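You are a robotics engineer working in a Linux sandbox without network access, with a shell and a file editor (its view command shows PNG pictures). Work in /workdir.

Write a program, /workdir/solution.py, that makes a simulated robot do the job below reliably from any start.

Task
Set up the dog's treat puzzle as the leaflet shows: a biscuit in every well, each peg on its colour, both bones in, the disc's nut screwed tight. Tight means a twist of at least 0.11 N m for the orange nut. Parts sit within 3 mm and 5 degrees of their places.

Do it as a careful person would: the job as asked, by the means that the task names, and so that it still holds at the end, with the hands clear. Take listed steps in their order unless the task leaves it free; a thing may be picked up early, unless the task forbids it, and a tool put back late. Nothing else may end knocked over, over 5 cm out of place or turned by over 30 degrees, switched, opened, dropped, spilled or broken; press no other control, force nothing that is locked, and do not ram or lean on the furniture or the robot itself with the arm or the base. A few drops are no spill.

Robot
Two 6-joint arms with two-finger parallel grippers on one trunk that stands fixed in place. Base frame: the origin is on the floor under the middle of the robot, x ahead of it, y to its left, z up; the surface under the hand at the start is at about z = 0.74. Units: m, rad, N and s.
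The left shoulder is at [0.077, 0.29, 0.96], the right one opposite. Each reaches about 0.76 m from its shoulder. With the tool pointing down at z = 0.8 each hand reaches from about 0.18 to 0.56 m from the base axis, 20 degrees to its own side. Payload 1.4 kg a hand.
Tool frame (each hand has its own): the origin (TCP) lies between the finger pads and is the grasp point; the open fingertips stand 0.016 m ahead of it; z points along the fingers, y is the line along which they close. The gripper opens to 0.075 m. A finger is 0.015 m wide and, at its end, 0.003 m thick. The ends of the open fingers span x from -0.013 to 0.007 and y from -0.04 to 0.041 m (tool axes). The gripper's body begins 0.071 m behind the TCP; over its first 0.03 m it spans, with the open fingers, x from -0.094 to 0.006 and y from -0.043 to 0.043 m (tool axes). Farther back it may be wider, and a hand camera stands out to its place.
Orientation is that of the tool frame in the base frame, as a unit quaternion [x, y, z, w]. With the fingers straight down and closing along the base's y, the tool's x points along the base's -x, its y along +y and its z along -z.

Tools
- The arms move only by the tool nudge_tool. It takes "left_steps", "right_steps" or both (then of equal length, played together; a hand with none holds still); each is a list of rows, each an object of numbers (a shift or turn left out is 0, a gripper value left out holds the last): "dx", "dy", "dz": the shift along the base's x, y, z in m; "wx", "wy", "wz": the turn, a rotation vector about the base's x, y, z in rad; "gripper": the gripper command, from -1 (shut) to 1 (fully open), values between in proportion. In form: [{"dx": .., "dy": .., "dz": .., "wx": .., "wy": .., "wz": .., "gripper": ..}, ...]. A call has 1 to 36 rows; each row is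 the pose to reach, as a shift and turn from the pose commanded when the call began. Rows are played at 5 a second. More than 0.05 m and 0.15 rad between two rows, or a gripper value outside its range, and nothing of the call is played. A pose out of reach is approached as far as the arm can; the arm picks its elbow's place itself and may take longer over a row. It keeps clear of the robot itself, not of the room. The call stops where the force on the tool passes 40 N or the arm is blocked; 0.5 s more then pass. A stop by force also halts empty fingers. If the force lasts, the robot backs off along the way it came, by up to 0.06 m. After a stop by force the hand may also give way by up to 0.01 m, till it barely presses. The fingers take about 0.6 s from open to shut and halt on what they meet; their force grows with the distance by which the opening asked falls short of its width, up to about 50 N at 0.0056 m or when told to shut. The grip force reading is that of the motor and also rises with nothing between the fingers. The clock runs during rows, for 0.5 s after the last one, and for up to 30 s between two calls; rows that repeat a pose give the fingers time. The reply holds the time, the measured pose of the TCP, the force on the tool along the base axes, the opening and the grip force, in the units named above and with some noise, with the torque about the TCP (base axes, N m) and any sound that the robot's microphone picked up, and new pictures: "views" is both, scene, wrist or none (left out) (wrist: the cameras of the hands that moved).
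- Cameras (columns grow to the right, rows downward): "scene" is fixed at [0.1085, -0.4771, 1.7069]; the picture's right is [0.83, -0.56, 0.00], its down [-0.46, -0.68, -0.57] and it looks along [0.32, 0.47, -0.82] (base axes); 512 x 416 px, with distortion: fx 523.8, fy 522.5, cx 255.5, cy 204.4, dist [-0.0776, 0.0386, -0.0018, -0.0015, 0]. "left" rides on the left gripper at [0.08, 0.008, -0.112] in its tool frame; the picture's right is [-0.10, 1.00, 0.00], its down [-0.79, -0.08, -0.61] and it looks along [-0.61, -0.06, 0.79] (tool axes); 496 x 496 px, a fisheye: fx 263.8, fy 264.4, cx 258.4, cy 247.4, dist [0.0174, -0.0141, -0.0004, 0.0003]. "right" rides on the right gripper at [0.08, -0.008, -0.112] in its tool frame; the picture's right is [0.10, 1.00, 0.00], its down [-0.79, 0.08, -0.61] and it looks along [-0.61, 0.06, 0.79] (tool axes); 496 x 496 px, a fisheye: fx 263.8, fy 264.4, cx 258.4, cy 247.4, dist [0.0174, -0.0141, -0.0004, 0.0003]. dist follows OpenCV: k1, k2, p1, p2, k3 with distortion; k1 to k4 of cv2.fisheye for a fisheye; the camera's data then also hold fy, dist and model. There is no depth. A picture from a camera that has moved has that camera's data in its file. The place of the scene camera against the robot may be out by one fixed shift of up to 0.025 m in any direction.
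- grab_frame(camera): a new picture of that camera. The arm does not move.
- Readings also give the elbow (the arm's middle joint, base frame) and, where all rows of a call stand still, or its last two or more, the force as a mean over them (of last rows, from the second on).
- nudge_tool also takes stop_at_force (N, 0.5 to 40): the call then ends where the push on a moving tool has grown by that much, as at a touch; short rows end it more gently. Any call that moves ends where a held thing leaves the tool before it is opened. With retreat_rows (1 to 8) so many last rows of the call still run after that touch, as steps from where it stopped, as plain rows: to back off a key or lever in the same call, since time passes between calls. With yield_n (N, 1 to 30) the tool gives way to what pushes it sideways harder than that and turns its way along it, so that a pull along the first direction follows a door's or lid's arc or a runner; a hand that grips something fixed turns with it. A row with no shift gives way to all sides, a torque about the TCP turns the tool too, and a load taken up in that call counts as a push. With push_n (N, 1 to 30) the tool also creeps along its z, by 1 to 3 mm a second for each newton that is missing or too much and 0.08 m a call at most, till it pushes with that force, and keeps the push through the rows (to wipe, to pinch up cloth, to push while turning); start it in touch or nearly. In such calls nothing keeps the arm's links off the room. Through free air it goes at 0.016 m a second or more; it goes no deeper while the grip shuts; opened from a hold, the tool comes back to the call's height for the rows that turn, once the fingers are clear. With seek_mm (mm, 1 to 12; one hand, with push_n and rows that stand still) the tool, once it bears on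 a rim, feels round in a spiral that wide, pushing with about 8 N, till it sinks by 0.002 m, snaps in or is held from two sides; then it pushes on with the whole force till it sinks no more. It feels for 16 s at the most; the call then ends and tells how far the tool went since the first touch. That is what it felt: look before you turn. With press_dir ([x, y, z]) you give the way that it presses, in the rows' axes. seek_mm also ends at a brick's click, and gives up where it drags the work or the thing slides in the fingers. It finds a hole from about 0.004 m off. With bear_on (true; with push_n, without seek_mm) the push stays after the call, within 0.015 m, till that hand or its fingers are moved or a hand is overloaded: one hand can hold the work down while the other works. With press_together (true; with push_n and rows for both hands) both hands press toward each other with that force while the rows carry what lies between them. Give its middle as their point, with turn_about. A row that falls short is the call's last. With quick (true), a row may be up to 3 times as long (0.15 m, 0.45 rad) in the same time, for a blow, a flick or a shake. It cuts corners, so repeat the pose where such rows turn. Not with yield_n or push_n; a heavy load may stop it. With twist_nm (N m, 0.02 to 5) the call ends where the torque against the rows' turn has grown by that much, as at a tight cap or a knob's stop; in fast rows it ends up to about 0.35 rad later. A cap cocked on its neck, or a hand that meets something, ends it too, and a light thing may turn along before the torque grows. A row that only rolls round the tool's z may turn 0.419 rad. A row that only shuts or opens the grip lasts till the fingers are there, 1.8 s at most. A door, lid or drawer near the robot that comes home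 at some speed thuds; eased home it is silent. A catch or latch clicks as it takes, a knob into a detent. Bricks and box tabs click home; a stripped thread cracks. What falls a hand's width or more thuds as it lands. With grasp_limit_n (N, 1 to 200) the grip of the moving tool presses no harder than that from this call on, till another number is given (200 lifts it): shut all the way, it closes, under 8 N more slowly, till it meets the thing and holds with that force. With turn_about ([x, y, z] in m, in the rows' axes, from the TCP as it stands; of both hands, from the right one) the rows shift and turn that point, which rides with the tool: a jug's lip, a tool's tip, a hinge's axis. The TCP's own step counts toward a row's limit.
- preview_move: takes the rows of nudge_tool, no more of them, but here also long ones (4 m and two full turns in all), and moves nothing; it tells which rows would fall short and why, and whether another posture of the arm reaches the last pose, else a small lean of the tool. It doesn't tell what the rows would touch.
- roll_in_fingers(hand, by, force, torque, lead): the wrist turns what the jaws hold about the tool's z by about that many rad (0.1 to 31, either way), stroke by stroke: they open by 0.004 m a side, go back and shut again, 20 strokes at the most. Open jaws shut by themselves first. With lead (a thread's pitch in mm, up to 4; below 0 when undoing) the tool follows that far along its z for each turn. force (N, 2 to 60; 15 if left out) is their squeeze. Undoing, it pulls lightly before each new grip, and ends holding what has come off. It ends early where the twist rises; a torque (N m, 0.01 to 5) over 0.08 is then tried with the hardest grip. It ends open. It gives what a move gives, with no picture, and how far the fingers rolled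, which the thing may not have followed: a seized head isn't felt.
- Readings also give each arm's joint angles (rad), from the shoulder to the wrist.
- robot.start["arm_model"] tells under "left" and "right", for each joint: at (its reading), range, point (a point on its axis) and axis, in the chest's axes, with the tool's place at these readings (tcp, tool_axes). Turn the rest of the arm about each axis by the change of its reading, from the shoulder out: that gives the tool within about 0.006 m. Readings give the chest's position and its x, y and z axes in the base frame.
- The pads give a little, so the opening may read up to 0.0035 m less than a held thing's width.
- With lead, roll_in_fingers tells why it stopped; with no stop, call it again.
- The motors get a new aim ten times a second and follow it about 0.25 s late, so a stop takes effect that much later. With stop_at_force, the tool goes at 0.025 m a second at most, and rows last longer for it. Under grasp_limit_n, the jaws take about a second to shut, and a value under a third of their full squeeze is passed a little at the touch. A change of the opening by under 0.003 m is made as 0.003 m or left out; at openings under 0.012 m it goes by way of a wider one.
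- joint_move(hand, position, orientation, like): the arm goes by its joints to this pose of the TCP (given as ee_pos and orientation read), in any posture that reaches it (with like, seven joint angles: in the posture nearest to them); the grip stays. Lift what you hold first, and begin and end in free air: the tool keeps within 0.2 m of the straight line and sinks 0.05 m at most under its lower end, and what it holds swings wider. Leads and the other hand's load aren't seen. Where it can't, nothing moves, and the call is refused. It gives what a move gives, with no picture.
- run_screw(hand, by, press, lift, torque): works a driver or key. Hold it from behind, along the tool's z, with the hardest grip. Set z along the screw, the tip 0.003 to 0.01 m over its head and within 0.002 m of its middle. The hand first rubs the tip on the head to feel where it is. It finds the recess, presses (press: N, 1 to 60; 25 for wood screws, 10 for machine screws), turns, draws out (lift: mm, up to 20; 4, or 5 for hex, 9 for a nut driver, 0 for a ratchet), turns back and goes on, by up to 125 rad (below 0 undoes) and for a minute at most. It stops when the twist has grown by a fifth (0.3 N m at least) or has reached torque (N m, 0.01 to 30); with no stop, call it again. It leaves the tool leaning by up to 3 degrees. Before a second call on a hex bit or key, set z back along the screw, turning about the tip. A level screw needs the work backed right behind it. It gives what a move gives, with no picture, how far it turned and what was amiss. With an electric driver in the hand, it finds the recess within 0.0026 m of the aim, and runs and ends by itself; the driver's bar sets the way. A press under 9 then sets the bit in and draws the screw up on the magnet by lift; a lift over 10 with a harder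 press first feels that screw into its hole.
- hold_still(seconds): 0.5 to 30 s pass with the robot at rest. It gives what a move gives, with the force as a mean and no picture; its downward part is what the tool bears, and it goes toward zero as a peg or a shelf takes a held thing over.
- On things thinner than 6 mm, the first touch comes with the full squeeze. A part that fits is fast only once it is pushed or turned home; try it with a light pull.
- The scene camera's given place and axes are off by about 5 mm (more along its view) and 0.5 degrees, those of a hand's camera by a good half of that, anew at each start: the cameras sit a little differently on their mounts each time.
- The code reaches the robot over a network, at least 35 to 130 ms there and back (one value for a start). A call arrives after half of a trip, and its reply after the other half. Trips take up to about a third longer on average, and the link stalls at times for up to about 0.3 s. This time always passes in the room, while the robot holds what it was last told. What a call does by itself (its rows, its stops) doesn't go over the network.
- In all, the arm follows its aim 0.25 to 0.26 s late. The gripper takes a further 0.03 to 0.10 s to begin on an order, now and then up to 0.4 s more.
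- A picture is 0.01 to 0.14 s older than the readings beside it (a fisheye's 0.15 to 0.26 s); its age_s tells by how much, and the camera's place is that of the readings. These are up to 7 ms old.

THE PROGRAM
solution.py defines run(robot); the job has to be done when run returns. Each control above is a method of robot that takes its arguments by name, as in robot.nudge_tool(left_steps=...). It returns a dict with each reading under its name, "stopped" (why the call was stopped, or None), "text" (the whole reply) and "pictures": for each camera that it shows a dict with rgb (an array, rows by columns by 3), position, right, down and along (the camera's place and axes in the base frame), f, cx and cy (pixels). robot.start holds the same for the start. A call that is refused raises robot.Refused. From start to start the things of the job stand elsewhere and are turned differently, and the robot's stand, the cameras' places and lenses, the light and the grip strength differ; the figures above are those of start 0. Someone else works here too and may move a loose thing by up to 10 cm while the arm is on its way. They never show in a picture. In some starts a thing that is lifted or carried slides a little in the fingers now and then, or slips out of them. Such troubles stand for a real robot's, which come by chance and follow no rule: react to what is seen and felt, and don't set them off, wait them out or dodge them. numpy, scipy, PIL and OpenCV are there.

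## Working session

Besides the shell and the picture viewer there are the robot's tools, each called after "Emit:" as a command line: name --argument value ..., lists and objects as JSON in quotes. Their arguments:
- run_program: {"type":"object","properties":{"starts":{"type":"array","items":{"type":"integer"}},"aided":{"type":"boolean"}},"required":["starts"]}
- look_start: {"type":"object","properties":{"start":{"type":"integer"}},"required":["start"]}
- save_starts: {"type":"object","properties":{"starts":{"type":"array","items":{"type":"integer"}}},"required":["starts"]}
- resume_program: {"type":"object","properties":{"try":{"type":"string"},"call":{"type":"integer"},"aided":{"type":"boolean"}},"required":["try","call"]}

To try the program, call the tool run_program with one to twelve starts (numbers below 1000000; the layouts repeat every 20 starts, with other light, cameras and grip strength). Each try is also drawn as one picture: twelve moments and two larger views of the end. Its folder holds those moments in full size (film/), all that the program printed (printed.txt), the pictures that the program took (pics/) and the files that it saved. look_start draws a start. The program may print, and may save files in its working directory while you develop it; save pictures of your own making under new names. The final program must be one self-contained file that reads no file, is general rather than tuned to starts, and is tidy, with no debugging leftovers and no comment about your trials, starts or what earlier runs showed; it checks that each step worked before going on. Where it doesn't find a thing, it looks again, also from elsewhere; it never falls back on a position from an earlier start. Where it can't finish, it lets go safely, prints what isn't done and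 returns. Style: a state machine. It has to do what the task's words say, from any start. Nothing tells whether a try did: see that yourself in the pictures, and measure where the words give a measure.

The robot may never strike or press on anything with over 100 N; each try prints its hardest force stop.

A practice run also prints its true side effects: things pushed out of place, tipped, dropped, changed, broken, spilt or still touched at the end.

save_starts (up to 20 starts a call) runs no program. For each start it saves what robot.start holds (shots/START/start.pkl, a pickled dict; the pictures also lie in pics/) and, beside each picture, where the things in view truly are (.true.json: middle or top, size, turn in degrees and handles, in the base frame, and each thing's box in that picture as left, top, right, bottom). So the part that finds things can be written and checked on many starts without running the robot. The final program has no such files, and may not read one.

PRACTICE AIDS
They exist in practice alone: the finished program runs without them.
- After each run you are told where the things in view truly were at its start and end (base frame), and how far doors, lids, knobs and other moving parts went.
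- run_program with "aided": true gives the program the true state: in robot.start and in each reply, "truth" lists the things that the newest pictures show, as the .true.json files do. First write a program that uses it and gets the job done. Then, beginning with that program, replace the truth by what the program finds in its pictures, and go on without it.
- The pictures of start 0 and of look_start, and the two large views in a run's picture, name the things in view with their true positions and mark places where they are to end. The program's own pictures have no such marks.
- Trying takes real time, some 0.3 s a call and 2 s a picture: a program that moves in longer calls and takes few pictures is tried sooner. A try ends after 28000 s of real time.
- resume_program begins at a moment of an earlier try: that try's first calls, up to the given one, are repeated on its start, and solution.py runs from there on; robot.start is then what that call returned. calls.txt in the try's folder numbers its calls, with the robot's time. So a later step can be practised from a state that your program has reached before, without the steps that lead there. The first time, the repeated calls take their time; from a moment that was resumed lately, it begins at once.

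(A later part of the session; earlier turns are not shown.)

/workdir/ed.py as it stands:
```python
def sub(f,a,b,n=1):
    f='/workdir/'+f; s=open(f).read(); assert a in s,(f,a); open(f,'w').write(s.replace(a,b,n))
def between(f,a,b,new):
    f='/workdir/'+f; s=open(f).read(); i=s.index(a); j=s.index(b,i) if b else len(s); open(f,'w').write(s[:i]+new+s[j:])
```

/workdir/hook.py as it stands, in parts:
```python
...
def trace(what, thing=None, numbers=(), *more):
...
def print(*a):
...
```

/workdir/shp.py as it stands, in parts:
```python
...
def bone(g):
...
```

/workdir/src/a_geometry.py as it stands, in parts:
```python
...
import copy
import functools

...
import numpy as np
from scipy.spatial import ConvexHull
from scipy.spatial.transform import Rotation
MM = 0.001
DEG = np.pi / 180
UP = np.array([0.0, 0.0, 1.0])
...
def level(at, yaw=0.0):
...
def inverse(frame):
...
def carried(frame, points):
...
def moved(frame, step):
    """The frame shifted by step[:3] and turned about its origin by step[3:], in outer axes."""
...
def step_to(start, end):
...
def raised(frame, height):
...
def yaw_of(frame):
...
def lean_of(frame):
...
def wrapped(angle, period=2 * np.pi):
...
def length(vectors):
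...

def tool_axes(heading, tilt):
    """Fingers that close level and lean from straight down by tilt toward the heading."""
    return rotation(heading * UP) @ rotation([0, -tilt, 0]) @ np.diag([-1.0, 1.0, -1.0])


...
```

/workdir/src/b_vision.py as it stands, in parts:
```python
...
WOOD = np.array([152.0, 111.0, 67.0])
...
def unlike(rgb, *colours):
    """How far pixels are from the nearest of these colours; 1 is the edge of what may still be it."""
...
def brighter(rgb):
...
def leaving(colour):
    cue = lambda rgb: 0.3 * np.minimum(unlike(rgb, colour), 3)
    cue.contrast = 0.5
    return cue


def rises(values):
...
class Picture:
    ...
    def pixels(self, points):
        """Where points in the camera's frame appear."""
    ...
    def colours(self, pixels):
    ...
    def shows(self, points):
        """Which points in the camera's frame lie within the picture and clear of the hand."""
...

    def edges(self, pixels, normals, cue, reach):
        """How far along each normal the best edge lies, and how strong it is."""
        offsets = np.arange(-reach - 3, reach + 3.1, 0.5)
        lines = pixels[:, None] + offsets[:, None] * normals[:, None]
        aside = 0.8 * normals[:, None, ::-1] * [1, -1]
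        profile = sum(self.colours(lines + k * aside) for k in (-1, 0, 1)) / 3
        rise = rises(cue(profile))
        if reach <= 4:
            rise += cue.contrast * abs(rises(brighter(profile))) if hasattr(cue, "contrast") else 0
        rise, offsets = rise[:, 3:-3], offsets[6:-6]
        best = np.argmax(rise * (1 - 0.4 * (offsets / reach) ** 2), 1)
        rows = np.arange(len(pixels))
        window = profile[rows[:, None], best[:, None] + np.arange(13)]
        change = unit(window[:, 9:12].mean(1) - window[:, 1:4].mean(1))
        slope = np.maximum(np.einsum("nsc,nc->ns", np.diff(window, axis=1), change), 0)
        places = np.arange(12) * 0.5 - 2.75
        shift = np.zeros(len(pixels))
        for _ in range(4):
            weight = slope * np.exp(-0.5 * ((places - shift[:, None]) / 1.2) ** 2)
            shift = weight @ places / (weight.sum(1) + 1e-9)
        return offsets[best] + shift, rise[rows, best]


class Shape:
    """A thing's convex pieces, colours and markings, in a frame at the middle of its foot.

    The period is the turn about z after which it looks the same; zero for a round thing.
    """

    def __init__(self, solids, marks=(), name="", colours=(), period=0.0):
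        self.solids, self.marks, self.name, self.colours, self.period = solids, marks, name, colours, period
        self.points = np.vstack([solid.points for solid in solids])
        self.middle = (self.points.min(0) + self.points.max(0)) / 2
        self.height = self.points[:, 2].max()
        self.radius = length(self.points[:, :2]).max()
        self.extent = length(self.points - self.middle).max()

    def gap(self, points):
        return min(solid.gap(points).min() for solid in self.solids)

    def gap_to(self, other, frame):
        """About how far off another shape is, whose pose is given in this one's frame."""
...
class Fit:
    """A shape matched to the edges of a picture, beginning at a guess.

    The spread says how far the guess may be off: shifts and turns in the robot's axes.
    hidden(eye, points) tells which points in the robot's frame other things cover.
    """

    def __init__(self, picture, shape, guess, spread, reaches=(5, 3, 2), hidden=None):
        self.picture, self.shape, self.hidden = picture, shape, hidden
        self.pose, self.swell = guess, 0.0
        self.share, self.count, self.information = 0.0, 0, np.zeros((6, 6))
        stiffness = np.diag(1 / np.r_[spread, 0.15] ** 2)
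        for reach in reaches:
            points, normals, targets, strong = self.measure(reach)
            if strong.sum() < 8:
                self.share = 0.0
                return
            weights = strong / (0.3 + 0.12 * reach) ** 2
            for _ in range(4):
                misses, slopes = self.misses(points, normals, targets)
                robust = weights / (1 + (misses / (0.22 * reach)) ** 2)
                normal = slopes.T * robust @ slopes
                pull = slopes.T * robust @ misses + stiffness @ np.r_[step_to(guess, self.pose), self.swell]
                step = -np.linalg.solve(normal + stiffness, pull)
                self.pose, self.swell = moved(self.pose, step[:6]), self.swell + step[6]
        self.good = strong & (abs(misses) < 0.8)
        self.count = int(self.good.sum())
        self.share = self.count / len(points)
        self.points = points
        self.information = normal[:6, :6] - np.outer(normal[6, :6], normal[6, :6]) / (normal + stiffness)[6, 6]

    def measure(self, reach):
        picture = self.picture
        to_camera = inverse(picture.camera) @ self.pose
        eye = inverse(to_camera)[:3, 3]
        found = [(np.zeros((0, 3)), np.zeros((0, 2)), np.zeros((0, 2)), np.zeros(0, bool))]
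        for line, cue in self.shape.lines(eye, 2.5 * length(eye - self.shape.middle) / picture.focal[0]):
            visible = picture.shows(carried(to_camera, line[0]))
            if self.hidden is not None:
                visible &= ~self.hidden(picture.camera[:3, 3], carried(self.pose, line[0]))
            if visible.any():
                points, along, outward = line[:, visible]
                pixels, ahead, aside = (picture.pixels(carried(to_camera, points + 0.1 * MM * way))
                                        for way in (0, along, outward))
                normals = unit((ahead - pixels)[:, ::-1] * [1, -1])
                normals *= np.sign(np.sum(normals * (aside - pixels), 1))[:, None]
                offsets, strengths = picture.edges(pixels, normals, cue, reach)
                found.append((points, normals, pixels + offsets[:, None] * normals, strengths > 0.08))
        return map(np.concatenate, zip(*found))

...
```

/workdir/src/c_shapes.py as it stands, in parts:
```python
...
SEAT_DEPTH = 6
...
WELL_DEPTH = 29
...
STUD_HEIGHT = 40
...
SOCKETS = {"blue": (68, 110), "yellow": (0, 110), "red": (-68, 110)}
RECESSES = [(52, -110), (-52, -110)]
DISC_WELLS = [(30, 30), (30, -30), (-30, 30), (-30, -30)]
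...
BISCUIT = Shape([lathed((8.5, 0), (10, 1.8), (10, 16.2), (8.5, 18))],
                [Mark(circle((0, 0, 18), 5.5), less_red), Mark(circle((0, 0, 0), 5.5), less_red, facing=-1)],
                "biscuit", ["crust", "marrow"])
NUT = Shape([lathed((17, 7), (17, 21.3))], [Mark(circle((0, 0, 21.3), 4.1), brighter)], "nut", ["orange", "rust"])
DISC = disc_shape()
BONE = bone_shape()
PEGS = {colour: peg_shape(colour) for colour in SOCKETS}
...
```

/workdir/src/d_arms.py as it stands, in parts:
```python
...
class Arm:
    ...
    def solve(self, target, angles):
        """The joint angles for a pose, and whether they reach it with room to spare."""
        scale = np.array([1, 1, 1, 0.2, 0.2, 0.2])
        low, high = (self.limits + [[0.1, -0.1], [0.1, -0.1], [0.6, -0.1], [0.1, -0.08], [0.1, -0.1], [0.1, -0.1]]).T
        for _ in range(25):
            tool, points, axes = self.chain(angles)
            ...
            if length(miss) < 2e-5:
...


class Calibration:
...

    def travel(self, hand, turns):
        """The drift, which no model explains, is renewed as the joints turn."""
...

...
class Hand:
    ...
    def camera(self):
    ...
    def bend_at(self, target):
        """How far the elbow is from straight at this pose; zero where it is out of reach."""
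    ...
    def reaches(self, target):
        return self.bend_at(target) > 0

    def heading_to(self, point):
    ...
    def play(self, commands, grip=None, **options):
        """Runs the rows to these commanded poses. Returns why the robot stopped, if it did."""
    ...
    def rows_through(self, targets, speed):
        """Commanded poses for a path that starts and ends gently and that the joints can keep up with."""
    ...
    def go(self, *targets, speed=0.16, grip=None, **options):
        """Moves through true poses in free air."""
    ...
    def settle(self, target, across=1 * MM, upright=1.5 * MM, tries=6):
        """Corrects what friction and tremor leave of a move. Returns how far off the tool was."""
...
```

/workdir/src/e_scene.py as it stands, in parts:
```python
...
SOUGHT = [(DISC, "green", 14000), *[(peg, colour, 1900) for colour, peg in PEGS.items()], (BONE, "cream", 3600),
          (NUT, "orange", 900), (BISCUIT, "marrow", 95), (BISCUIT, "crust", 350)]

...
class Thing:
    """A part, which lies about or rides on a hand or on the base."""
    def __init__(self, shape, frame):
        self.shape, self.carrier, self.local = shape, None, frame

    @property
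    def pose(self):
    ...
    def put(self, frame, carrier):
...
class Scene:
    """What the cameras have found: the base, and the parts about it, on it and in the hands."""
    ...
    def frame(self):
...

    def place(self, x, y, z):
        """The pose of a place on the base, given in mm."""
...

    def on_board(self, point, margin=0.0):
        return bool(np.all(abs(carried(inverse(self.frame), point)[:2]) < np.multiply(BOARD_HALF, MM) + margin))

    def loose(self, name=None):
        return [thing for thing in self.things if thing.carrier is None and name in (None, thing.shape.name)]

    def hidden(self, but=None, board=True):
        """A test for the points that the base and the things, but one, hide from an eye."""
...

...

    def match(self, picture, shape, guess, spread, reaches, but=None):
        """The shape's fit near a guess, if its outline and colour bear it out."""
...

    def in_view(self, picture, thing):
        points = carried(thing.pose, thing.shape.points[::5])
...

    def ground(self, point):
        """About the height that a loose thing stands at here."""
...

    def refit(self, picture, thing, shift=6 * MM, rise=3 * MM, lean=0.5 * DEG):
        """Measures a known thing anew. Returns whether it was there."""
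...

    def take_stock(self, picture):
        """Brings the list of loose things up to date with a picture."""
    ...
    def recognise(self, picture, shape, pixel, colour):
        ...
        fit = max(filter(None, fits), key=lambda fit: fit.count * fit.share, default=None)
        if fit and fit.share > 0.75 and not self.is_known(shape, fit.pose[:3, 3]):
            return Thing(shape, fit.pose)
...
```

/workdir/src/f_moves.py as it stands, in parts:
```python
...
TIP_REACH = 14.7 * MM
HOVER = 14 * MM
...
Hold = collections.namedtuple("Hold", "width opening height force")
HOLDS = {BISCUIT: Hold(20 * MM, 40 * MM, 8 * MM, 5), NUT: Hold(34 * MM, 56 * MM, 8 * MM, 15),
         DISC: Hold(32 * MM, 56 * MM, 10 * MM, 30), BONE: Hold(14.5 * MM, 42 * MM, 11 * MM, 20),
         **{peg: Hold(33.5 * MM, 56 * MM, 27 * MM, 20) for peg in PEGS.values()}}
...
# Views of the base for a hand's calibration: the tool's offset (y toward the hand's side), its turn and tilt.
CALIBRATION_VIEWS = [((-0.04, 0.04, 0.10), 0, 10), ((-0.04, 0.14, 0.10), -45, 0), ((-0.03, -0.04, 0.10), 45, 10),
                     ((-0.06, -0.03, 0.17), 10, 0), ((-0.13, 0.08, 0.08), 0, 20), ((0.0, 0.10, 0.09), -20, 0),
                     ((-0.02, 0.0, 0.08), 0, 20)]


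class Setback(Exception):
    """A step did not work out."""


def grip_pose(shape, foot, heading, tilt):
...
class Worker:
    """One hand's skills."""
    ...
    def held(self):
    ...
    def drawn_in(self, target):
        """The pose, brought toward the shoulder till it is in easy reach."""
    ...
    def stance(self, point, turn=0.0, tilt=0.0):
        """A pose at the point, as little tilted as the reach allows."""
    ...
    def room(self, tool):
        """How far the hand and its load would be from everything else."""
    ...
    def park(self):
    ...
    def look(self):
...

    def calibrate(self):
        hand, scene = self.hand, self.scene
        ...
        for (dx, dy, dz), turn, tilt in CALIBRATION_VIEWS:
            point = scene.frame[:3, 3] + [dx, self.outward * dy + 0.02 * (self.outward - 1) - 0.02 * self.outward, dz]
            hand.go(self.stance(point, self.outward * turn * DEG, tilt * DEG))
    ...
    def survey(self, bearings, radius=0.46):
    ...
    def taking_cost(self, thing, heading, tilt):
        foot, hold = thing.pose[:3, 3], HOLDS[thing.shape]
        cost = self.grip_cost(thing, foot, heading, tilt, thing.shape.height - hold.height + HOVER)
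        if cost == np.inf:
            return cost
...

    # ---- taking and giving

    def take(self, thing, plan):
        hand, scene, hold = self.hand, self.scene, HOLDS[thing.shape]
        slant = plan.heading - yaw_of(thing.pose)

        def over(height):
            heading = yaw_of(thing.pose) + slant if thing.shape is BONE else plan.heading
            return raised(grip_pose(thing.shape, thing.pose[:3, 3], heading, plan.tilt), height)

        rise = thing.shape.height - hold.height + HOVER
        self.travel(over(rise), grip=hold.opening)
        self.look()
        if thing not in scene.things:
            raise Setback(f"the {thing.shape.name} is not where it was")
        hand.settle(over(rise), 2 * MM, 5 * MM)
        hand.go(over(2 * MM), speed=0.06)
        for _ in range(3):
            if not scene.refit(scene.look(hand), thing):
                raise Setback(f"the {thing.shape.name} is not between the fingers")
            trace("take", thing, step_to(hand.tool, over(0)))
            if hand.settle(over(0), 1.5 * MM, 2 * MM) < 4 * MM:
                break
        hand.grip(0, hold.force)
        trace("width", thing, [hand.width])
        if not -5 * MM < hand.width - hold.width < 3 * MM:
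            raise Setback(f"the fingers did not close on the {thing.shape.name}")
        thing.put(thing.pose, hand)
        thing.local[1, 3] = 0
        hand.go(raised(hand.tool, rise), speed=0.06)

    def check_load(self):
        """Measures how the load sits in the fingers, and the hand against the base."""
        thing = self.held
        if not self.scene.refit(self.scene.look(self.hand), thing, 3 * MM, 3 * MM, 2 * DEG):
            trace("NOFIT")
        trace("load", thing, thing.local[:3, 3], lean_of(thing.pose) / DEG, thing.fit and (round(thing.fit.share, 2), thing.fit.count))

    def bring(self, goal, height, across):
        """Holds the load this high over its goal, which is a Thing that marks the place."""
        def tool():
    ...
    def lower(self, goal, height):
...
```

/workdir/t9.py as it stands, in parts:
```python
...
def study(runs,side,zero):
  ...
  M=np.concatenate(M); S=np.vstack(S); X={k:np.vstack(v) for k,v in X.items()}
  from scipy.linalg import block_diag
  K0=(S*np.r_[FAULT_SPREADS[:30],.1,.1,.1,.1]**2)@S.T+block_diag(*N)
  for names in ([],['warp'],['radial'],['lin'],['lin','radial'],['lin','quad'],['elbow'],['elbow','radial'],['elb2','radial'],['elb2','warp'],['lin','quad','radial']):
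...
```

View /workdir/tmp/a.png

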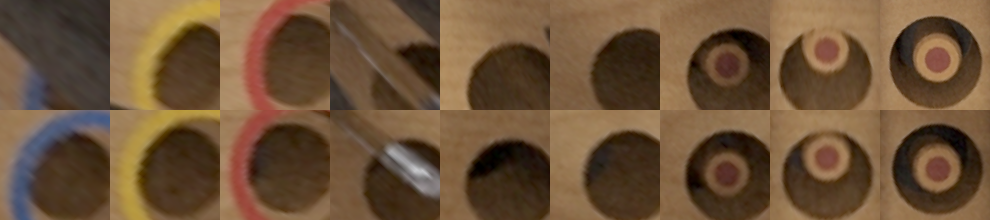

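```bash
cd /workdir && python3 - <<'EOF'
from ed import *
# vision
sub('src/b_vision.py','''        if reach <= 4:
            rise += cue.contrast * abs(rises(brighter(profile))) if hasattr(cue, "contrast") else 0
''','''        rise += contrast * abs(rises(brighter(profile)))
''')
sub('src/b_vision.py','''    cue = lambda rgb: 0.3 * np.minimum(unlike(rgb, colour), 3)
    cue.contrast = 0.5
    return cue
''','''    return lambda rgb: 0.3 * np.minimum(unlike(rgb, colour), 3)
''')
sub('src/b_vision.py','''def edges(self, pixels, normals, cue, reach):
        """How far along each normal the best edge lies, and how strong it is."""''','''def edges(self, pixels, normals, cue, reach, contrast):
        """How far along each normal the best edge lies, and how strong it is.

        An edge is a rise of the cue; with contrast, a change of brightness either way counts too.
        """''')
sub('src/b_vision.py','picture.edges(pixels, normals, cue, reach)','picture.edges(pixels, normals, cue, reach, self.shape.contrast * (reach <= 4))')
sub('src/b_vision.py','''zero for a round thing.
    """

    def __init__(self, solids, marks=(), name="", colours=(), period=0.0):
        self.solids, self.marks, self.name, self.colours, self.period = solids, marks, name, colours, period
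''','''zero for a round thing.
    Contrast is for things whose colour may not stand out from the wood.
    """

    def __init__(self, solids, marks=(), name="", colours=(), period=0.0, contrast=0.0):
        self.solids, self.marks, self.name, self.colours = solids, marks, name, colours
        self.period, self.contrast = period, contrast
''')
sub('src/b_vision.py',"shifts and turns in the robot's axes.","shifts along and turns about the given axes.")
sub('src/b_vision.py','reaches=(5, 3, 2), hidden=None):','reaches=(5, 3, 2), hidden=None, axes=np.eye(3)):')
sub('src/b_vision.py','''        stiffness = np.diag(1 / np.r_[spread, 0.15] ** 2)
''','''        axes = block_diag(axes, axes, 1)
        stiffness = axes / np.r_[spread, 0.15] ** 2 @ axes.T
''')
sub('src/a_geometry.py','from scipy.spatial import ConvexHull','from scipy.linalg import block_diag\nfrom scipy.spatial import ConvexHull')
sub('src/a_geometry.py','import functools','import enum\nimport functools')
sub('src/c_shapes.py','"biscuit", ["crust", "marrow"])','"biscuit", ["crust", "marrow"], contrast=0.5)')
sub('src/c_shapes.py','"nut", ["orange", "rust"])','"nut", ["orange", "rust"],\n            contrast=0.5)')
# arms
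sub('src/d_arms.py','[0.6, -0.1], [0.1, -0.08]','[0.35, -0.1], [0.1, -0.08]')
sub('src/d_arms.py','return self.bend_at(target) > 0','return self.bend_at(target) > 0.6')
sub('src/d_arms.py','''    def travel(self, hand, turns):''','''    def loosen_board(self):
        """A hand that has pressed on the base may have shifted it."""
        self.covariance[self.BOARD_PART, self.BOARD_PART] += np.diag([0.7 * MM, 0.7 * MM, 0, 0.3 * DEG]) ** 2

    def travel(self, hand, turns):''')
# scene
sub('src/e_scene.py','''(NUT, "orange", 900), (BISCUIT, "marrow", 95), (BISCUIT, "crust", 350)]''','''(NUT, "orange", 900), (BISCUIT, "marrow", 95)]''')
between('src/e_scene.py','    def place(self','    def on_board','''    def place(self, shape, x, y, z):
        """A mark for where a part belongs on the base, given in mm."""
        mark = Thing(shape, None)
        mark.put(self.frame @ pose(np.array([x, y, z]) * MM), self)
        return mark

''')
between('src/e_scene.py','    def loose(','    def hidden','''    def loose(self, shape=None):
        return [thing for thing in self.things if thing.carrier is None and shape in (None, thing.shape)]

    def placed(self, shape=None):
        return [thing for thing in self.things if thing.carrier is self and shape in (None, thing.shape)]

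''')
between('src/e_scene.py','    def match(','    def in_view','''    def match(self, picture, shape, guess, spread, reaches, known=None, axes=np.eye(3)):
        """The shape's fit near a guess, if its outline and colour bear it out."""
        fit = Fit(picture, shape, guess, spread, reaches, self.hidden(known), axes)
        if fit.count < 14 or fit.share < (0.55 if known else 0.75):
            return None
        inner = carried(inverse(picture.camera) @ fit.pose, 0.8 * fit.points + 0.2 * shape.middle)
        inner = inner[picture.shows(inner)]
        alike = np.mean(unlike(picture.colours(picture.pixels(inner)), *shape.colours) < 1.6) if len(inner) else 0
        return fit if alike > (0.35 if known else 0.6) else None

''')
between('src/e_scene.py','    def refit(','    def take_stock','''    def refit(self, picture, thing):
        """Measures a known thing anew. Returns whether it was there."""
        guess, shape, axes = thing.pose, thing.shape, np.eye(3)
        lean = 3 * DEG if shape.period and self.on_board(guess[:3, 3]) else 0.5 * DEG
        spread = [6 * MM, 6 * MM, 3 * MM, lean, lean, 10 * DEG if shape.period else 0.5 * DEG]
        if thing.carrier is None:
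            sight = thing.middle - picture.camera[:3, 3]
            guess = level(guess[:3, 3] + sight * (self.ground(guess[:3, 3]) - guess[2, 3]) / sight[2], yaw_of(guess))
        elif thing.carrier is not self:
            axes = level((0, 0, 0), heading_of(thing.carrier.tool))[:3, :3]
            spread = [3 * MM, 0.7 * MM, 3 * MM, 0.5 * DEG, 2 * DEG, 1 * DEG]
        fits = []
        for reaches in ((4, 3, 2), (10, 7, 5, 3, 2)):
            fit = self.match(picture, shape, guess, spread, reaches, thing, axes)
            fits += [fit] if fit else []
            if fit and fit.share > 0.85:
                break
        if fits:
            thing.fit = max(fits, key=lambda fit: fit.share)
            thing.put(thing.fit.pose, thing.carrier)
        return bool(fits)

    def holds_biscuit(self, picture, well):
        """Whether a well shows a biscuit's marrow, or something bright on its black floor."""
        def seen(depth):
            grid = np.mgrid[-15:16, -15:16, -depth:1 - depth].reshape(3, -1).T
            points = carried(self.frame, (grid[length(grid[:, :2]) < 15] + [*well, 0]) * MM)
            points = carried(inverse(picture.camera), points[~self.hidden()(picture.camera[:3, 3], points)])
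            points = points[picture.shows(points)]
            return picture.colours(picture.pixels(points)) if len(points) else np.zeros((0, 3))

        top, floor = seen(WELL_DEPTH - 18), seen(WELL_DEPTH)
        marrow = np.sum((unlike(top, "marrow") < 1) & (top.mean(-1) > 22))
        bright = np.sum(floor.mean(-1) > 0.4 * WOOD.mean())
        trace("well", None, [], well, len(top), int(marrow), len(floor), int(bright))
        return marrow > 25 or (len(floor) > 250 and bright > 0.3 * len(floor))

''')
sub('src/e_scene.py','if fit and fit.share > 0.75 and not','if fit and not')
sub('src/e_scene.py','self.shape, self.carrier, self.local = shape, None, frame','self.shape, self.carrier, self.local = shape, None, frame\n        self.fit = None')
sub('src/a_geometry.py','def tool_axes(','''def heading_of(tool):
    return np.arctan2(-tool[0, 1], tool[1, 1])


def tool_axes(''')
# moves
sub('src/f_moves.py','NUT: Hold(34 * MM, 56 * MM, 8 * MM, 15)','NUT: Hold(34 * MM, 56 * MM, 10 * MM, 15)')
between('src/f_moves.py','    # ---- taking and giving',None,'''    # ---- taking and giving

    def close_in(self, thing, grip, force):
        """Lowers the open fingers round a thing and shuts them. grip() gives the tool's pose for it."""
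        hand, scene, hold = self.hand, self.scene, HOLDS[thing.shape]
        hand.settle(raised(grip(), self.rise(thing)), 2 * MM, 6 * MM)
        hand.go(grip(), speed=0.06)
        for _ in range(3):
            if not scene.refit(scene.look(hand), thing):
                raise Setback(f"the {thing.shape.name} is not between the fingers")
            trace("take", thing, step_to(hand.tool, grip()), round(thing.fit.share, 2))
            if hand.settle(grip(), 1.5 * MM, 2 * MM) < 6 * MM:
                break
        self.shut_on(thing, force)

    def shut_on(self, thing, force):
        self.hand.grip(0, force)
        trace("width", thing, [self.hand.width])
        if not self.grips(thing):
            raise Setback(f"the fingers did not close on the {thing.shape.name}")

    def grips(self, thing):
        return -4.5 * MM < self.hand.width - HOLDS[thing.shape].width < 2 * MM

    @staticmethod
    def rise(thing):
        """How far the fingers have to rise from their hold to be well over a thing."""
        return thing.shape.height - HOLDS[thing.shape].height + HOVER

    def take(self, thing, goal, plan):
        """Picks a thing up, and turns the goal's mark to the way that it will arrive."""
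        hand, hold = self.hand, HOLDS[thing.shape]
        slant = plan.heading - yaw_of(thing.pose)

        def grip():
            heading = yaw_of(thing.pose) + slant if thing.shape is BONE else plan.heading
            return grip_pose(thing.shape, thing.pose[:3, 3], heading, plan.tilt)

        before = thing.pose
        self.travel(raised(grip(), self.rise(thing)), grip=hold.opening)
        self.look()
        if thing not in self.scene.things or length(step_to(before, thing.pose)[:2]) > 15 * MM:
            raise Setback(f"the {thing.shape.name} is not where it was")
        self.close_in(thing, grip, hold.force)
        thing.put(thing.pose, hand)
        thing.local[1, 3] = 0
        yaw = yaw_of(thing.pose) + plan.turn
        if thing.shape is BONE:
            yaw -= wrapped(yaw - yaw_of(goal.pose), BONE.period)
        goal.put(level(goal.pose[:3, 3], yaw), goal.carrier)
        hand.go(raised(hand.tool, self.rise(thing)), speed=0.06)
        self.check_load()

    def check_load(self):
        """Measures how the load sits in the fingers, and the hand against the base."""
        thing = self.held
        seen = self.scene.refit(self.scene.look(self.hand), thing)
        trace("load", thing, thing.local[:3, 3], lean_of(thing.pose) / DEG, seen and (round(thing.fit.share, 2), thing.fit.count))
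        if not self.grips(thing) or not (seen or thing.shape is BISCUIT):
            raise Setback(f"the {thing.shape.name} has slipped")

    def holding_at(self, goal, height):
        """The tool's pose that has the load this high over its goal."""
        tool = raised(goal.pose, height) @ inverse(self.held.local)
        if not self.hand.bend_at(tool):
            raise Setback(f"the {self.held.shape.name} sits awry in the fingers")
        return tool

    def bring(self, goal, height, within):
        self.travel(self.holding_at(goal, height))
        for _ in range(4):
            self.check_load()
            trace("bring", self.held, step_to(self.hand.tool, self.holding_at(goal, height)))
            if self.hand.settle(self.holding_at(goal, height), within, 3 * MM) < within + 3 * MM:
                break

    def sink(self, goal, height=0.0):
        """Presses the load lightly down to this height over its goal, stirring it where it catches on a rim."""
        hand, thing = self.hand, self.held
        for attempt in range(5):
            aim = self.holding_at(goal, height - 5 * MM)
            if not attempt:
                hand.go(aim, speed=0.025)
            if step_to(goal.pose, thing.pose)[2] > height + 2 * MM or attempt:
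                hand.go(*[moved(aim, step) for step in STIRRING], aim, speed=0.035)
            self.scene.calibration.loosen_board()
            self.check_load()
            miss = step_to(thing.pose, raised(goal.pose, height))
            trace("sink", thing, miss, hand.force.tolist())
            if miss[2] > -1.5 * MM and lean_of(thing.pose) < 3 * DEG:
                return
            hand.lag += np.r_[np.clip(0.7 * miss[:2], -3 * MM, 3 * MM), 0, 0, 0, 0.7 * miss[5] * (thing.shape is BONE)]
        raise Setback(f"the {thing.shape.name} does not go in")

    def release(self, goal, opening=None):
        """Takes the push off, lets go and rises."""
        hand, thing = self.hand, self.held
        if opening is None:
            hand.go(raised(hand.tool, 1 * MM), speed=0.03)
        hand.grip(opening or HOLDS[thing.shape].opening)
        thing.put(goal.pose, goal.carrier)
        hand.go(self.drawn_in(raised(hand.tool, self.rise(thing) + HOVER)), speed=0.06)

    def set_down(self, spot):
        self.bring(spot, HOVER, 5 * MM)
        self.hand.go(self.holding_at(spot, -5 * MM), speed=0.025)
        self.release(spot)
        self.look()

    def drop_in(self, goal, rim):
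        """Lets a biscuit go with the fingertips just inside the well, whose rim is this high over its floor."""
        thing = self.held
        self.bring(goal, WELL_DEPTH * MM + 10 * MM, 1.5 * MM)
        tips = carried(self.hand.tool, [0, 0, TIP_REACH])[2] - thing.pose[2, 3]
        self.hand.go(self.holding_at(goal, rim - tips), speed=0.03)
        self.hand.settle(self.holding_at(goal, rim - tips), 1.5 * MM, 2.5 * MM, tries=3)
        trace("lower", thing, step_to(thing.pose, raised(goal.pose, rim - tips)), round(tips, 4))
        self.release(goal, HOLDS[BISCUIT].width + 5 * MM)
        self.scene.things.remove(thing)

    # ---- turning on the stud

    def astride(self, thing, turn, tilt):
        """The pose for holding a thing on the stud, turned so far from the arm's own heading."""
        foot = carried(self.scene.frame, thing.local[2, 3] * UP)
        return grip_pose(thing.shape, foot, self.hand.heading_to(foot) + turn, tilt)

    def swinging_tilt(self, thing, swing):
        for tilt in np.arange(10, 37, 2) * DEG:
            if min(self.hand.bend_at(raised(self.astride(thing, turn, tilt), rise))
                   for turn in (swing, -swing) for rise in (0, self.rise(thing))) > 0.7:
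                return tilt
        raise Setback("the stud is out of reach")

    def swing(self, start, angle, speed=0.16, **options):
        """Turns the tool from this pose about the stud. Returns why the robot stopped, if it did."""
        stud = self.scene.frame
        turns = np.linspace(0, angle, int(abs(angle) / (15 * DEG)) + 2)[1:]
        rows = self.hand.rows_through([stud @ level((0, 0, 0), turn) @ inverse(stud) @ start for turn in turns], speed)
        return self.hand.play(rows + rows[-1:] * 2, **options)

    def grip_on_stud(self, thing, swing, force):
        """Comes from anywhere and takes hold at one end of a swing."""
        tilt = self.swinging_tilt(thing, abs(swing))
        self.travel(raised(self.astride(thing, swing, tilt), self.rise(thing)), grip=HOLDS[thing.shape].opening)
        self.scene.look(self.hand)
        self.close_in(thing, lambda: self.astride(thing, swing, tilt), force)
        return tilt

    def let_go(self, height=0.04):
        hand = self.hand
        hand.go(hand.tool, speed=0.03)
        hand.grip(max(hand.width + 20 * MM, 40 * MM))
        hand.go(self.drawn_in(raised(hand.tool, height)), speed=0.06)
''')
sub('src/f_moves.py','''

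class Setback(''','''
# A narrowing spiral, wide enough to overcome the joints' friction.
STIRRING = [np.array([radius * np.cos(angle), radius * np.sin(angle), 0, 0, 0, 1.5 * DEG * np.sin(1.5 * angle)])
            for radius, angle in zip(np.linspace(8 * MM, 3 * MM, 20), np.arange(20) * 45 * DEG)]


class Setback(''')
sub('src/f_moves.py','thing.shape.height - hold.height + HOVER)\n        if cost','self.rise(thing))\n        if cost')
EOF
cat > src/g_job.py <<'EOF'


# ---------------------------------------------------------------- the job

SWING = 50 * DEG
DISC_YAW = -90 * DEG
NUT_SEAT = 19
NUT_START = 33
TIGHT = 0.15
RELAY_SPOTS = [(x, y) for x in (0.365, 0.335) for y in (0.0, 0.05, -0.05, 0.1, 0.15)]
SEARCHES = [((-35, -10, 15), 0.46), ((-50, -25, 0, 30), 0.36), ((-20, 5, 30), 0.53)]
WELL_ORDER = [*RECESSES, *SOCKETS.values(), *DISC_WELLS]
SETBACKS_ALLOWED = 12

State = enum.Enum("State", "CALIBRATE BISCUITS DISC ALIGN NUT TIGHTEN PEGS BONES INSPECT CLEAR DONE")

TASKS = {State.CALIBRATE: "finding the base", State.BISCUITS: "a biscuit in every well", State.DISC: "the disc on its stud",
         State.ALIGN: "the disc's window toward the bones", State.NUT: "the nut on the stud",
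         State.TIGHTEN: "the nut screwed tight", State.PEGS: "each peg on its colour", State.BONES: "both bones in",
         State.INSPECT: "the last check"}


class Job:
    """The state machine. Each state's method does one piece of work, checks it and names the next state."""

    def __init__(self, robot):
        self.robot, self.scene = robot, Scene()
        self.workers = [Worker(robot, side, self.scene) for side in ("left", "right")]
        self.worker = self.workers[0]
        self.empty_wells = list(WELL_ORDER)

    def run(self):
        state, setbacks = State.CALIBRATE, collections.Counter()
        while state is not State.DONE:
            try:
                trace("state", None, [], state.name)
                state = getattr(self, state.name.lower())()
            except (Setback, Stopped, self.robot.Refused) as trouble:
                print(f"Setback at {TASKS.get(state, 'clearing the hands')}: {trouble}")
                setbacks[state] += 1
                self.recover()
                if setbacks[state] > SETBACKS_ALLOWED:
                    print("Not done:", "; ".join(task for other, task in TASKS.items() if other.value >= state.value))
                    state = State.DONE if state is State.CLEAR else State.CLEAR

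    # ---- shared steps

    def use(self, worker):
        """Only one arm is over the table at a time."""
        if worker is not self.worker:
            self.worker.park()
            self.worker = worker
        return worker

    def nearest(self, point):
        return self.use(min(self.workers, key=lambda worker: length(worker.hand.shoulder - point)))

    def find(self, shape):
        """The loose parts of this kind. If none is known, the hands look about."""
        for bearings, radius in SEARCHES:
            for worker in sorted(self.workers, key=lambda worker: worker is not self.worker):
                for bearing in bearings:
                    if self.scene.loose(shape):
                        return self.scene.loose(shape)
                    self.use(worker).survey([bearing], radius)
        raise Setback(f"no {shape.name} was found")

    def free_spot(self, thing):
        """A place on the table between the arms with room round it."""
        spots = [level((x, y, self.scene.table)) for x, y in RELAY_SPOTS]
        return Thing(thing.shape, max(spots, key=lambda spot: min(self.scene.room(thing.shape, spot, thing), 35 * MM)))

    def easiest(self, things, goal, rise, swing=0.0):
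        """The best plan for bringing one of these things to the goal, with its worker and thing."""
        for thing in sorted(things, key=lambda thing: length(thing.pose[:3, 3] - goal.pose[:3, 3])):
            options = [(worker.plan(thing, goal.pose, rise, swing), worker, thing) for worker in self.workers]
            options = [option for option in options if option[0]]
            if options:
                return min(options, key=lambda option: option[0].cost)
        return None

    def fetch(self, goal, rise, swing=0.0):
        """Gets a part into a hand that reaches its goal, by way of the table if no one hand can do it."""
        option = self.easiest(self.find(goal.shape), goal, rise, swing)
        if not option:
            spot = self.free_spot(goal)
            self.pick(self.easiest(self.find(goal.shape), spot, HOVER), spot).set_down(spot)
            option = self.easiest(self.find(goal.shape), goal, rise, swing)
        return self.pick(option, goal)

    def pick(self, option, goal):
        if not option:
            self.scene.things = [thing for thing in self.scene.things if thing not in self.scene.loose(goal.shape)]
            raise Setback(f"no hand can take the {goal.shape.name}")
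        plan, worker, thing = option
        trace("plan", thing, thing.pose[:3, 3], worker.hand.side, np.round(np.array(plan[1:]) / DEG).tolist())
        self.use(worker).take(thing, goal, plan)
        return worker

    def sits(self, picture, thing, goal):
        """Whether a part is seen in its place."""
        seen = self.scene.refit(picture, thing)
        miss = step_to(goal.pose, thing.pose)
        trace("sits", thing, miss, seen and round(thing.fit.share, 2))
        return seen and length(miss[:2]) < 2.7 * MM and miss[2] < 2 * MM and lean_of(thing.pose) < 3 * DEG

    def insert(self, goal, rim):
        """Brings a part to its seat, which lies this deep under a rim, and checks it from above."""
        worker = self.fetch(goal, rim + HOVER)
        thing = worker.held
        worker.bring(goal, rim + 8 * MM, 1 * MM)
        if rim > SEAT_DEPTH * MM:
            worker.sink(goal, rim - SEAT_DEPTH * MM)
        worker.sink(goal)
        worker.release(goal)
        if not any(self.sits(picture, thing, goal) for picture in worker.views_of(goal.pose[:3, 3])):
            thing.put(thing.pose, None)
            raise Setback(f"the {thing.shape.name} is not in its place")

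    def recover(self):
        """Sets down what the hand still holds, opens it and looks at what lies under it."""
        worker = self.worker
        try:
            if worker.held and worker.grips(worker.held):
                worker.hand.go(worker.drawn_in(raised(worker.hand.tool, worker.lift_off())), speed=0.04)
                worker.set_down(worker.facing(self.free_spot(worker.held)))
                return
        except (Setback, Stopped, self.robot.Refused) as trouble:
            print(f"Setback while setting down: {trouble}")
        try:
            if worker.held:
                self.scene.things.remove(worker.held)
            worker.let_go()
            worker.look()
        except (Setback, Stopped, self.robot.Refused) as trouble:
            print(f"Setback while letting go: {trouble}")

    # ---- the states

    def calibrate(self):
        for worker, bearings in zip(self.workers, ((-10, 15, 40), (-35, -10, 15))):
            self.use(worker).calibrate()
            worker.survey(bearings)
        return State.BISCUITS

    def biscuits(self):
        well = self.empty_wells[0]
        goal = self.scene.place(BISCUIT, *well, -WELL_DEPTH)
        worker = self.fetch(goal, WELL_DEPTH * MM + HOVER)
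        worker.drop_in(goal, (WELL_DEPTH - SEAT_DEPTH * (well not in DISC_WELLS)) * MM)
        if not any(self.scene.holds_biscuit(picture, well) for picture in worker.views_of(goal.pose[:3, 3])):
            raise Setback("the biscuit is not in its well")
        self.empty_wells.remove(well)
        return State.BISCUITS if self.empty_wells else State.DISC

    def disc(self):
        self.insert(self.scene.place(DISC, 0, 0, 0), STUD_HEIGHT * MM)
        return State.ALIGN

    def align(self):
        disc = self.scene.placed(DISC)[0]
        worker = self.nearest(disc.middle)
        for _ in range(5):
            if not any(self.scene.refit(picture, disc) for picture in worker.views_of(disc.middle, close=False)):
                raise Setback("the disc is not seen")
            angle = np.clip(wrapped(DISC_YAW - yaw_of(disc.local)), -2 * SWING, 2 * SWING)
            trace("align", disc, [], angle / DEG, round(disc.fit.share, 2))
            if abs(angle) < 1.5 * DEG:
                return State.NUT
            worker.grip_on_stud(disc, -angle / 2, HOLDS[DISC].force)
            before = heading_of(worker.hand.tool)
            worker.swing(worker.hand.tool, angle)
            disc.local = level((0, 0, 0), yaw_of(disc.local) + heading_of(worker.hand.tool) - before)
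            worker.let_go()
        raise Setback("the disc does not turn into place")

    def nut(self):
        goal = self.scene.place(NUT, 0, 0, NUT_START)
        worker = self.fetch(goal, HOVER, SWING)
        hand, nut = worker.hand, worker.held
        for _ in range(3):
            worker.bring(goal, 7 * MM, 0.8 * MM)
            start = worker.holding_at(goal, -8 * MM)
            hand.go(start, speed=0.02)
            worker.check_load()
            trace("nut on", nut, step_to(goal.pose, nut.pose), hand.force.tolist())
            worker.swing(start, -2 * SWING)
            down = hand.tool
            hand.go(raised(down, 12 * MM), speed=0.03)
            trace("pull", nut, step_to(down, hand.tool), hand.force.tolist())
            if step_to(down, hand.tool)[2] < 3.5 * MM:
                nut.put(goal.pose, self.scene)
                hand.go(down, speed=0.03)
                worker.let_go()
                return State.TIGHTEN
        raise Setback("the nut does not catch the thread")

    def tighten(self):
        nut, disc = self.scene.placed(NUT)[0], self.scene.placed(DISC)[0]
        worker = self.nearest(nut.middle)
        hand = worker.hand
        tilt = worker.grip_on_stud(nut, SWING, 8)
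        hits = 0
        for stroke in range(60):
            stopped = worker.swing(worker.astride(nut, SWING, tilt), -2 * SWING, twist_nm=TIGHT)
            turned = SWING - wrapped(heading_of(hand.tool) - hand.heading_to(nut.middle))
            trace("stroke", nut, [nut.local[2, 3]], stroke, turned / DEG, hand.twist, hand.width, hand.force.tolist(), (stopped or "")[:100], [k for k in hand.reply if not k.startswith(("left", "right", "chest", "st", "t", "pic"))])
            hits += bool(stopped) or hand.twist > TIGHT
            nut.local[2, 3] = max(nut.local[2, 3] - 1.25 * MM * turned / (2 * np.pi), NUT_SEAT * MM)
            hand.grip(HOLDS[NUT].width + 12 * MM)
            if hits > 2:
                break
            worker.swing(worker.astride(nut, SWING - turned, tilt), turned)
            if stroke % 4 == 3 or hits:
                picture = self.scene.look(hand)
                trace("seen", nut, [], self.scene.refit(picture, nut), round(nut.local[2, 3] / MM, 1), self.scene.refit(picture, disc), yaw_of(disc.local) / DEG)
            hand.settle(worker.astride(nut, SWING, tilt), 2.5 * MM, 3 * MM, tries=3)
            worker.shut_on(nut, 8)
        worker.let_go()
        return State.PEGS

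    def pegs(self):
        colour = next(colour for colour, peg in PEGS.items() if not self.scene.placed(peg))
        self.insert(self.scene.place(PEGS[colour], *SOCKETS[colour], -SEAT_DEPTH), SEAT_DEPTH * MM)
        return State.BONES if all(self.scene.placed(peg) for peg in PEGS.values()) else State.PEGS

    def bones(self):
        goals = [self.scene.place(BONE, *recess, -SEAT_DEPTH) for recess in RECESSES]
        goals = [goal for goal in goals
                 if all(length(bone.middle - goal.middle) > 20 * MM for bone in self.scene.placed(BONE))]
        self.insert(goals[0], SEAT_DEPTH * MM)
        return State.BONES if len(goals) > 1 else State.INSPECT

    def inspect(self):
        return State.CLEAR

    def clear(self):
        self.worker.park()
        return State.DONE


def run(robot):
    Job(robot).run()
EOF
python3 - <<'EOF'
from ed import *
sub('src/f_moves.py','''    def calibrate(self):''','''    def views_of(self, point, close=True):
        """Pictures of a place on the base, each from somewhere else, for as long as they are asked for."""
        top = np.r_[point[:2], self.scene.frame[2, 3]]
        for rise, turn in ((0.085, 0), (0.13, 0), (0.11, 25), (0.11, -25))[not close:]:
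            self.travel(self.stance(top + rise * UP, turn * DEG))
            yield self.scene.look(self.hand)

    def calibrate(self):''')
sub('src/f_moves.py','''    def set_down(self, spot):''','''    def lift_off(self):
        """How far the load has to rise to be clear of the stud or the ground."""
        foot = self.held.pose[:3, 3]
        over_stud = length((foot - self.scene.frame[:3, 3])[:2]) < self.held.shape.radius
        return max(self.scene.ground(foot) + STUD_HEIGHT * MM * over_stud + HOVER - foot[2], 0)

    def facing(self, spot):
        """The spot's mark, turned so that the hand comes to it straight from the shoulder."""
        turn = self.hand.heading_to(spot.middle) - heading_of(self.hand.tool)
        spot.put(level(spot.pose[:3, 3], yaw_of(self.held.pose) + turn), None)
        return spot

    def set_down(self, spot):''')
sub('src/f_moves.py','self.outward * dy + 0.02 * (self.outward - 1) - 0.02 * self.outward, dz]','self.outward * dy - 0.02, dz]')
sub('src/f_moves.py','''((-0.04, 0.04, 0.10), 0, 10), ((-0.04, 0.14, 0.10), -45, 0), ((-0.03, -0.04, 0.10), 45, 10),
                     ((-0.06, -0.03, 0.17), 10, 0), ((-0.13, 0.08, 0.08), 0, 20), ((0.0, 0.10, 0.09), -20, 0),
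                     ((-0.02, 0.0, 0.08), 0, 20)]''','''((-0.04, 0.04, 0.10), 0, 10), ((-0.04, 0.14, 0.10), -45, 0), ((-0.03, -0.04, 0.10), 45, 10),
                     ((-0.06, -0.03, 0.17), 10, 0), ((-0.13, 0.08, 0.08), 0, 20), ((0.0, 0.10, 0.09), -20, 0),
                     ((-0.02, 0.0, 0.08), 0, 20)]''')
EOF
./mk.sh
```

```text
(no output)
```

Emit:
run_program --starts '[0]' --aided true

```text
start 0: the program ran to its end; ended at 1385 s after 784 calls; force stops 0; side effects: none; picture: runs/017_start0/film.png
truly, at the start (base frame, m): treat puzzle base middle [0.53, 0.085, 0.779], turned -90.0 degrees; dog biscuit middle [0.437, -0.2, 0.757], turned -168.0 degrees; dog biscuit middle [0.449, -0.255, 0.757], turned -128.0 degrees; dog biscuit middle [0.46, -0.31, 0.757], turned -88.0 degrees; dog biscuit middle [0.49, -0.192, 0.757], turned -48.0 degrees; dog biscuit middle [0.501, -0.247, 0.757], turned -8.0 degrees; dog biscuit middle [0.513, -0.302, 0.757], turned 32.0 degrees; dog biscuit middle [0.542, -0.184, 0.757], turned 72.0 degrees; dog biscuit middle [0.554, -0.239, 0.757], turned 112.0 degrees; dog biscuit middle [0.565, -0.293, 0.757], turned 152.0 degrees; red peg middle [0.462, 0.368, 0.769], turned -168.0 degrees; yellow peg middle [0.449, 0.433, 0.769], turned -168.0 degrees; blue peg middle [0.476, 0.303, 0.769], turned -168.0 degrees; bone lid middle [0.632, -0.154, 0.76], turned -78.0 degrees; bone lid middle [0.647, -0.228, 0.76], turned -78.0 degrees; green disc middle [0.609, 0.399, 0.761], turned -138.0 degrees
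truly, at the end (base frame, m): treat puzzle base middle [0.53, 0.085, 0.779], turned -90.0 degrees; dog biscuit middle [0.478, -0.025, 0.758], turned -29.0 degrees; red peg middle [0.462, 0.194, 0.792], turned 169.0 degrees; yellow peg middle [0.531, 0.195, 0.792], turned 161.0 degrees; blue peg middle [0.598, 0.194, 0.792], turned -180.0 degrees; bone lid middle [0.581, -0.024, 0.783], turned -90.0 degrees; bone lid middle [0.477, -0.025, 0.783], turned -90.0 degrees; green disc middle [0.53, 0.084, 0.79], turned -93.0 degrees; orange nut middle [0.53, 0.085, 0.814], turned -54.0 degrees; grey peg board middle [0.565, 0.39, 0.744], turned -78.0 degrees; grey biscuit board middle [0.562, -0.233, 0.744], turned -78.0 degrees
None state  [] CALIBRATE
```

```bash
cd /workdir && grep -v -e settle -e ' load ' -e ' take ' -e ' bring ' -e width -e 'state' runs/017_start0/trace.txt | cut -c1-170
```

```text
68 plan biscuit [547.3, -179.9, 746.6] right [14.0, 28.0, 14.0]
90 lower biscuit [1.4, 1.0, 1.1, 4.7, -9.2, -1.4] 0.01
95 well  [] (52, -110) 697 51 697 512
95 plan biscuit [493.5, -190.7, 749.5] right [14.0, 10.0, 19.0]
120 lower biscuit [0.1, 0.2, -1.2, -1.2, 2.3, -0.3] 0.01
125 well  [] (-52, -110) 697 47 697 389
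125 plan biscuit [442.8, -198.9, 745.9] left [-52.0, 36.0, 42.0]
151 lower biscuit [-1.1, -0.6, -1.6, 2.1, 7.4, -0.2] 0.01
156 well  [] (68, 110) 697 54 545 360
156 plan biscuit [455.4, -260.0, 752.2] right [6.0, 10.0, 39.0]
179 plan biscuit [365.6, 0.2, 744.3] left [-44.0, 10.0, 32.0]
198 lower biscuit [-0.6, -0.1, 0.1, -0.1, 3.5, -2.7] 0.01
203 well  [] (0, 110) 697 52 695 401
203 plan biscuit [507.9, -245.6, 750.5] right [7.0, 36.0, 44.0]
226 lower biscuit [0.2, -0.8, -2.4, -1.3, 1.4, -3.9] 0.02
231 well  [] (-68, 110) 655 57 137 25
231 plan biscuit [560.5, -237.2, 751.9] right [7.0, 10.0, 37.0]
254 plan biscuit [366.7, -1.9, 744.5] left [-45.0, 16.0, 24.0]
278 lower biscuit [-0.8, 0.3, -1.1, 0.3, 3.8, 0.3] 0.01
283 well  [] (30, 30) 613 53 342 168
283 plan biscuit [572.4, -292.9, 751.4] right [1.0, 32.0, 34.0]
308 lower biscuit [-0.3, -0.7, -2.5, -5.1, 4.8, -0.9] 0.01
313 well  [] (30, -30) 514 55 108 12
313 plan biscuit [519.4, -300.8, 752.4] right [-0.0, 30.0, 43.0]
332 lower biscuit [0.1, -0.8, -2.0, -4.3, 1.3, 0.7] 0.01
337 well  [] (-30, 30) 531 56 143 13
337 plan biscuit [467.2, -309.4, 752.0] right [-1.0, 22.0, 40.0]
358 lower biscuit [0.4, -0.5, -0.6, -2.3, -4.1, -3.5] 0.01
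363 well  [] (-30, -30) 564 49 214 53
363 plan disc [612.1, 400.2, 753.3] left [10.0, 20.0, -35.0]
387 sink disc [1.0, 0.4, 5.6, -0.7, -2.0, -0.3] [0.4, -0.2, -0.4]
390 sink disc [-0.4, 0.7, 0.0, -1.7, 0.3, -1.0] [-0.02, 0.38, 2.33]
396 sits disc [0.3, -0.8, 0.4, 7.8, 3.5, -6.1] 0.9
399 align disc [] 79.31 0.92
417 align disc [] 1.96 0.85
431 align disc [] 0.58 0.86
431 plan nut [673.3, -284.6, 748.8] right [1.0, 30.0, 43.0]
458 plan nut [366.2, 2.7, 743.1] left [-44.0, 16.0, 70.0]
482 nut on nut [-0.3, -0.1, -0.4, -11.9, 16.4, -0.6] [1.53, -0.86, 4.24]
484 pull nut [0.1, 0.1, 1.7, 3.5, 6.6, -2.5] [0.7, -0.7, -3.5]
500 stroke nut [32.4] 0 99.35 0.03 0.03 [-2.34, 0.85, 0.16]  []
504 stroke nut [32.1] 1 99.63 0.03 0.03 [-4.75, 2.14, -0.17]  []
508 stroke nut [31.7] 2 99.5 0.03 0.03 [-4.72, 1.89, 0.26]  []
512 stroke nut [31.4] 3 99.25 0.03 0.03 [-5.21, 2.15, 0.11]  []
516 seen nut [] True 31.2 True -90.83
521 stroke nut [31.2] 4 99.75 0.04 0.03 [-4.06, 1.93, -0.25]  []
527 stroke nut [30.9] 5 99.27 0.02 0.03 [-1.98, 0.69, -0.17]  []
531 stroke nut [30.5] 6 99.36 0.0 0.03 [-3.1, 1.05, 0.41]  []
535 stroke nut [30.2] 7 99.67 0.08 0.03 [-5.45, 1.5, -0.08]  []
539 seen nut [] True 29.3 True -90.98
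541 stroke nut [29.3] 8 99.39 0.0 0.03 [-0.54, 0.0, 1.08]  []
545 stroke nut [29.0] 9 99.53 0.03 0.03 [2.65, -1.41, 0.81]  []
549 stroke nut [28.6] 10 99.39 0.03 0.03 [-4.58, 1.55, -0.13]  []
553 stroke nut [28.3] 11 99.47 -0.01 0.03 [-4.62, 1.98, -0.2]  []
557 seen nut [] True 28.0 True -90.76
559 stroke nut [28.0] 12 99.45 0.02 0.03 [-3.0, 0.75, -1.7]  []
563 stroke nut [27.7] 13 99.42 0.02 0.03 [-3.46, 1.6, 0.28]  []
567 stroke nut [27.3] 14 99.79 0.03 0.03 [-3.39, 1.08, 0.7]  []
571 stroke nut [27.0] 15 99.46 0.07 0.03 [-4.18, 1.56, -0.1]  []
575 seen nut [] True 26.5 True -91.17
577 stroke nut [26.5] 16 99.63 0.02 0.03 [-2.09, 0.57, -0.23]  []
581 stroke nut [26.1] 17 99.56 0.07 0.03 [-2.17, 0.47, -0.05]  []
585 stroke nut [25.8] 18 99.6 0.04 0.03 [-4.17, 1.77, 0.22]  []
589 stroke nut [25.4] 19 99.38 -0.02 0.03 [0.94, -0.38, 0.85]  []
593 seen nut [] True 25.3 True -90.96
595 stroke nut [25.3] 20 70.64 -0.07 0.03 [3.9, -2.4, 1.2] stopped in row 13 (left hand): the torque grew by the amount asked; the commanded pose is now the me []
599 seen nut [] True 25.1 True -91.29
601 stroke nut [25.1] 21 9.37 -0.04 0.03 [-2.4, 1.4, 0.5] stopped in row 3 (left hand): the torque grew by the amount asked; the commanded pose is now the mea []
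605 seen nut [] True 24.7 True -90.44
607 stroke nut [24.7] 22 9.58 -0.04 0.03 [-1.5, 1.0, -0.8] stopped in row 3 (left hand): the torque grew by the amount asked; the commanded pose is now the mea []
611 plan blue peg [479.3, 303.5, 751.5] left [0.0, 20.0, -11.0]
634 sink blue peg [-0.3, 0.4, -1.5, -9.1, -40.6, 1.0] [1.57, -0.01, 2.12]
637 sink blue peg [-1.4, 0.8, 0.7, -15.5, -52.8, 3.5] [-1.84, 0.57, 1.56]
640 sink blue peg [-2.2, 0.9, 1.7, -10.1, -16.4, 1.2] [-2.15, 0.67, 0.66]
646 sits blue peg [1.5, -0.6, -1.7, 6.8, 1.3, 0.2] 0.69
646 plan yellow peg [452.6, 434.4, 751.2] left [19.0, 10.0, -31.0]
672 sink yellow peg [-1.1, -0.3, -0.5, 0.9, 6.5, 4.1] [0.28, 0.18, 1.4]
678 sits yellow peg [1.1, 0.5, -0.9, -2.8, -2.1, -0.2] 0.6
678 plan red peg [467.7, 367.6, 750.7] left [9.0, 10.0, -24.0]
702 sink red peg [-0.8, 0.9, 1.3, 1.0, 5.1, 5.6] [-1.58, 0.65, 2.27]
708 sits red peg [0.9, -0.9, -1.9, 2.9, 1.5, 0.0] 0.62
708 plan bone [647.9, -155.1, 749.1] right [13.0, 30.0, -13.0]
738 sink bone [-0.7, -0.4, 1.4, 4.3, -0.2, 2.2] [0.14, -0.32, 1.37]
744 sits bone [1.8, 1.4, -2.1, -7.5, -1.0, -0.6] 0.96
744 plan bone [657.0, -227.2, 751.8] right [12.0, 28.0, -12.0]
772 sink bone [-2.0, -0.0, 1.0, 0.4, -4.0, -0.8] [0.03, -0.52, 0.85]
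778 sits bone [4.4, 1.5, -5.1, 1.2, 24.3, 13.9] 0.98
781 sits bone [4.3, 1.8, -6.6, -34.0, 19.6, 9.8] 0.98
784 sits bone [0.4, 1.1, -3.2, -7.2, 5.2, 7.5] 1.0
```

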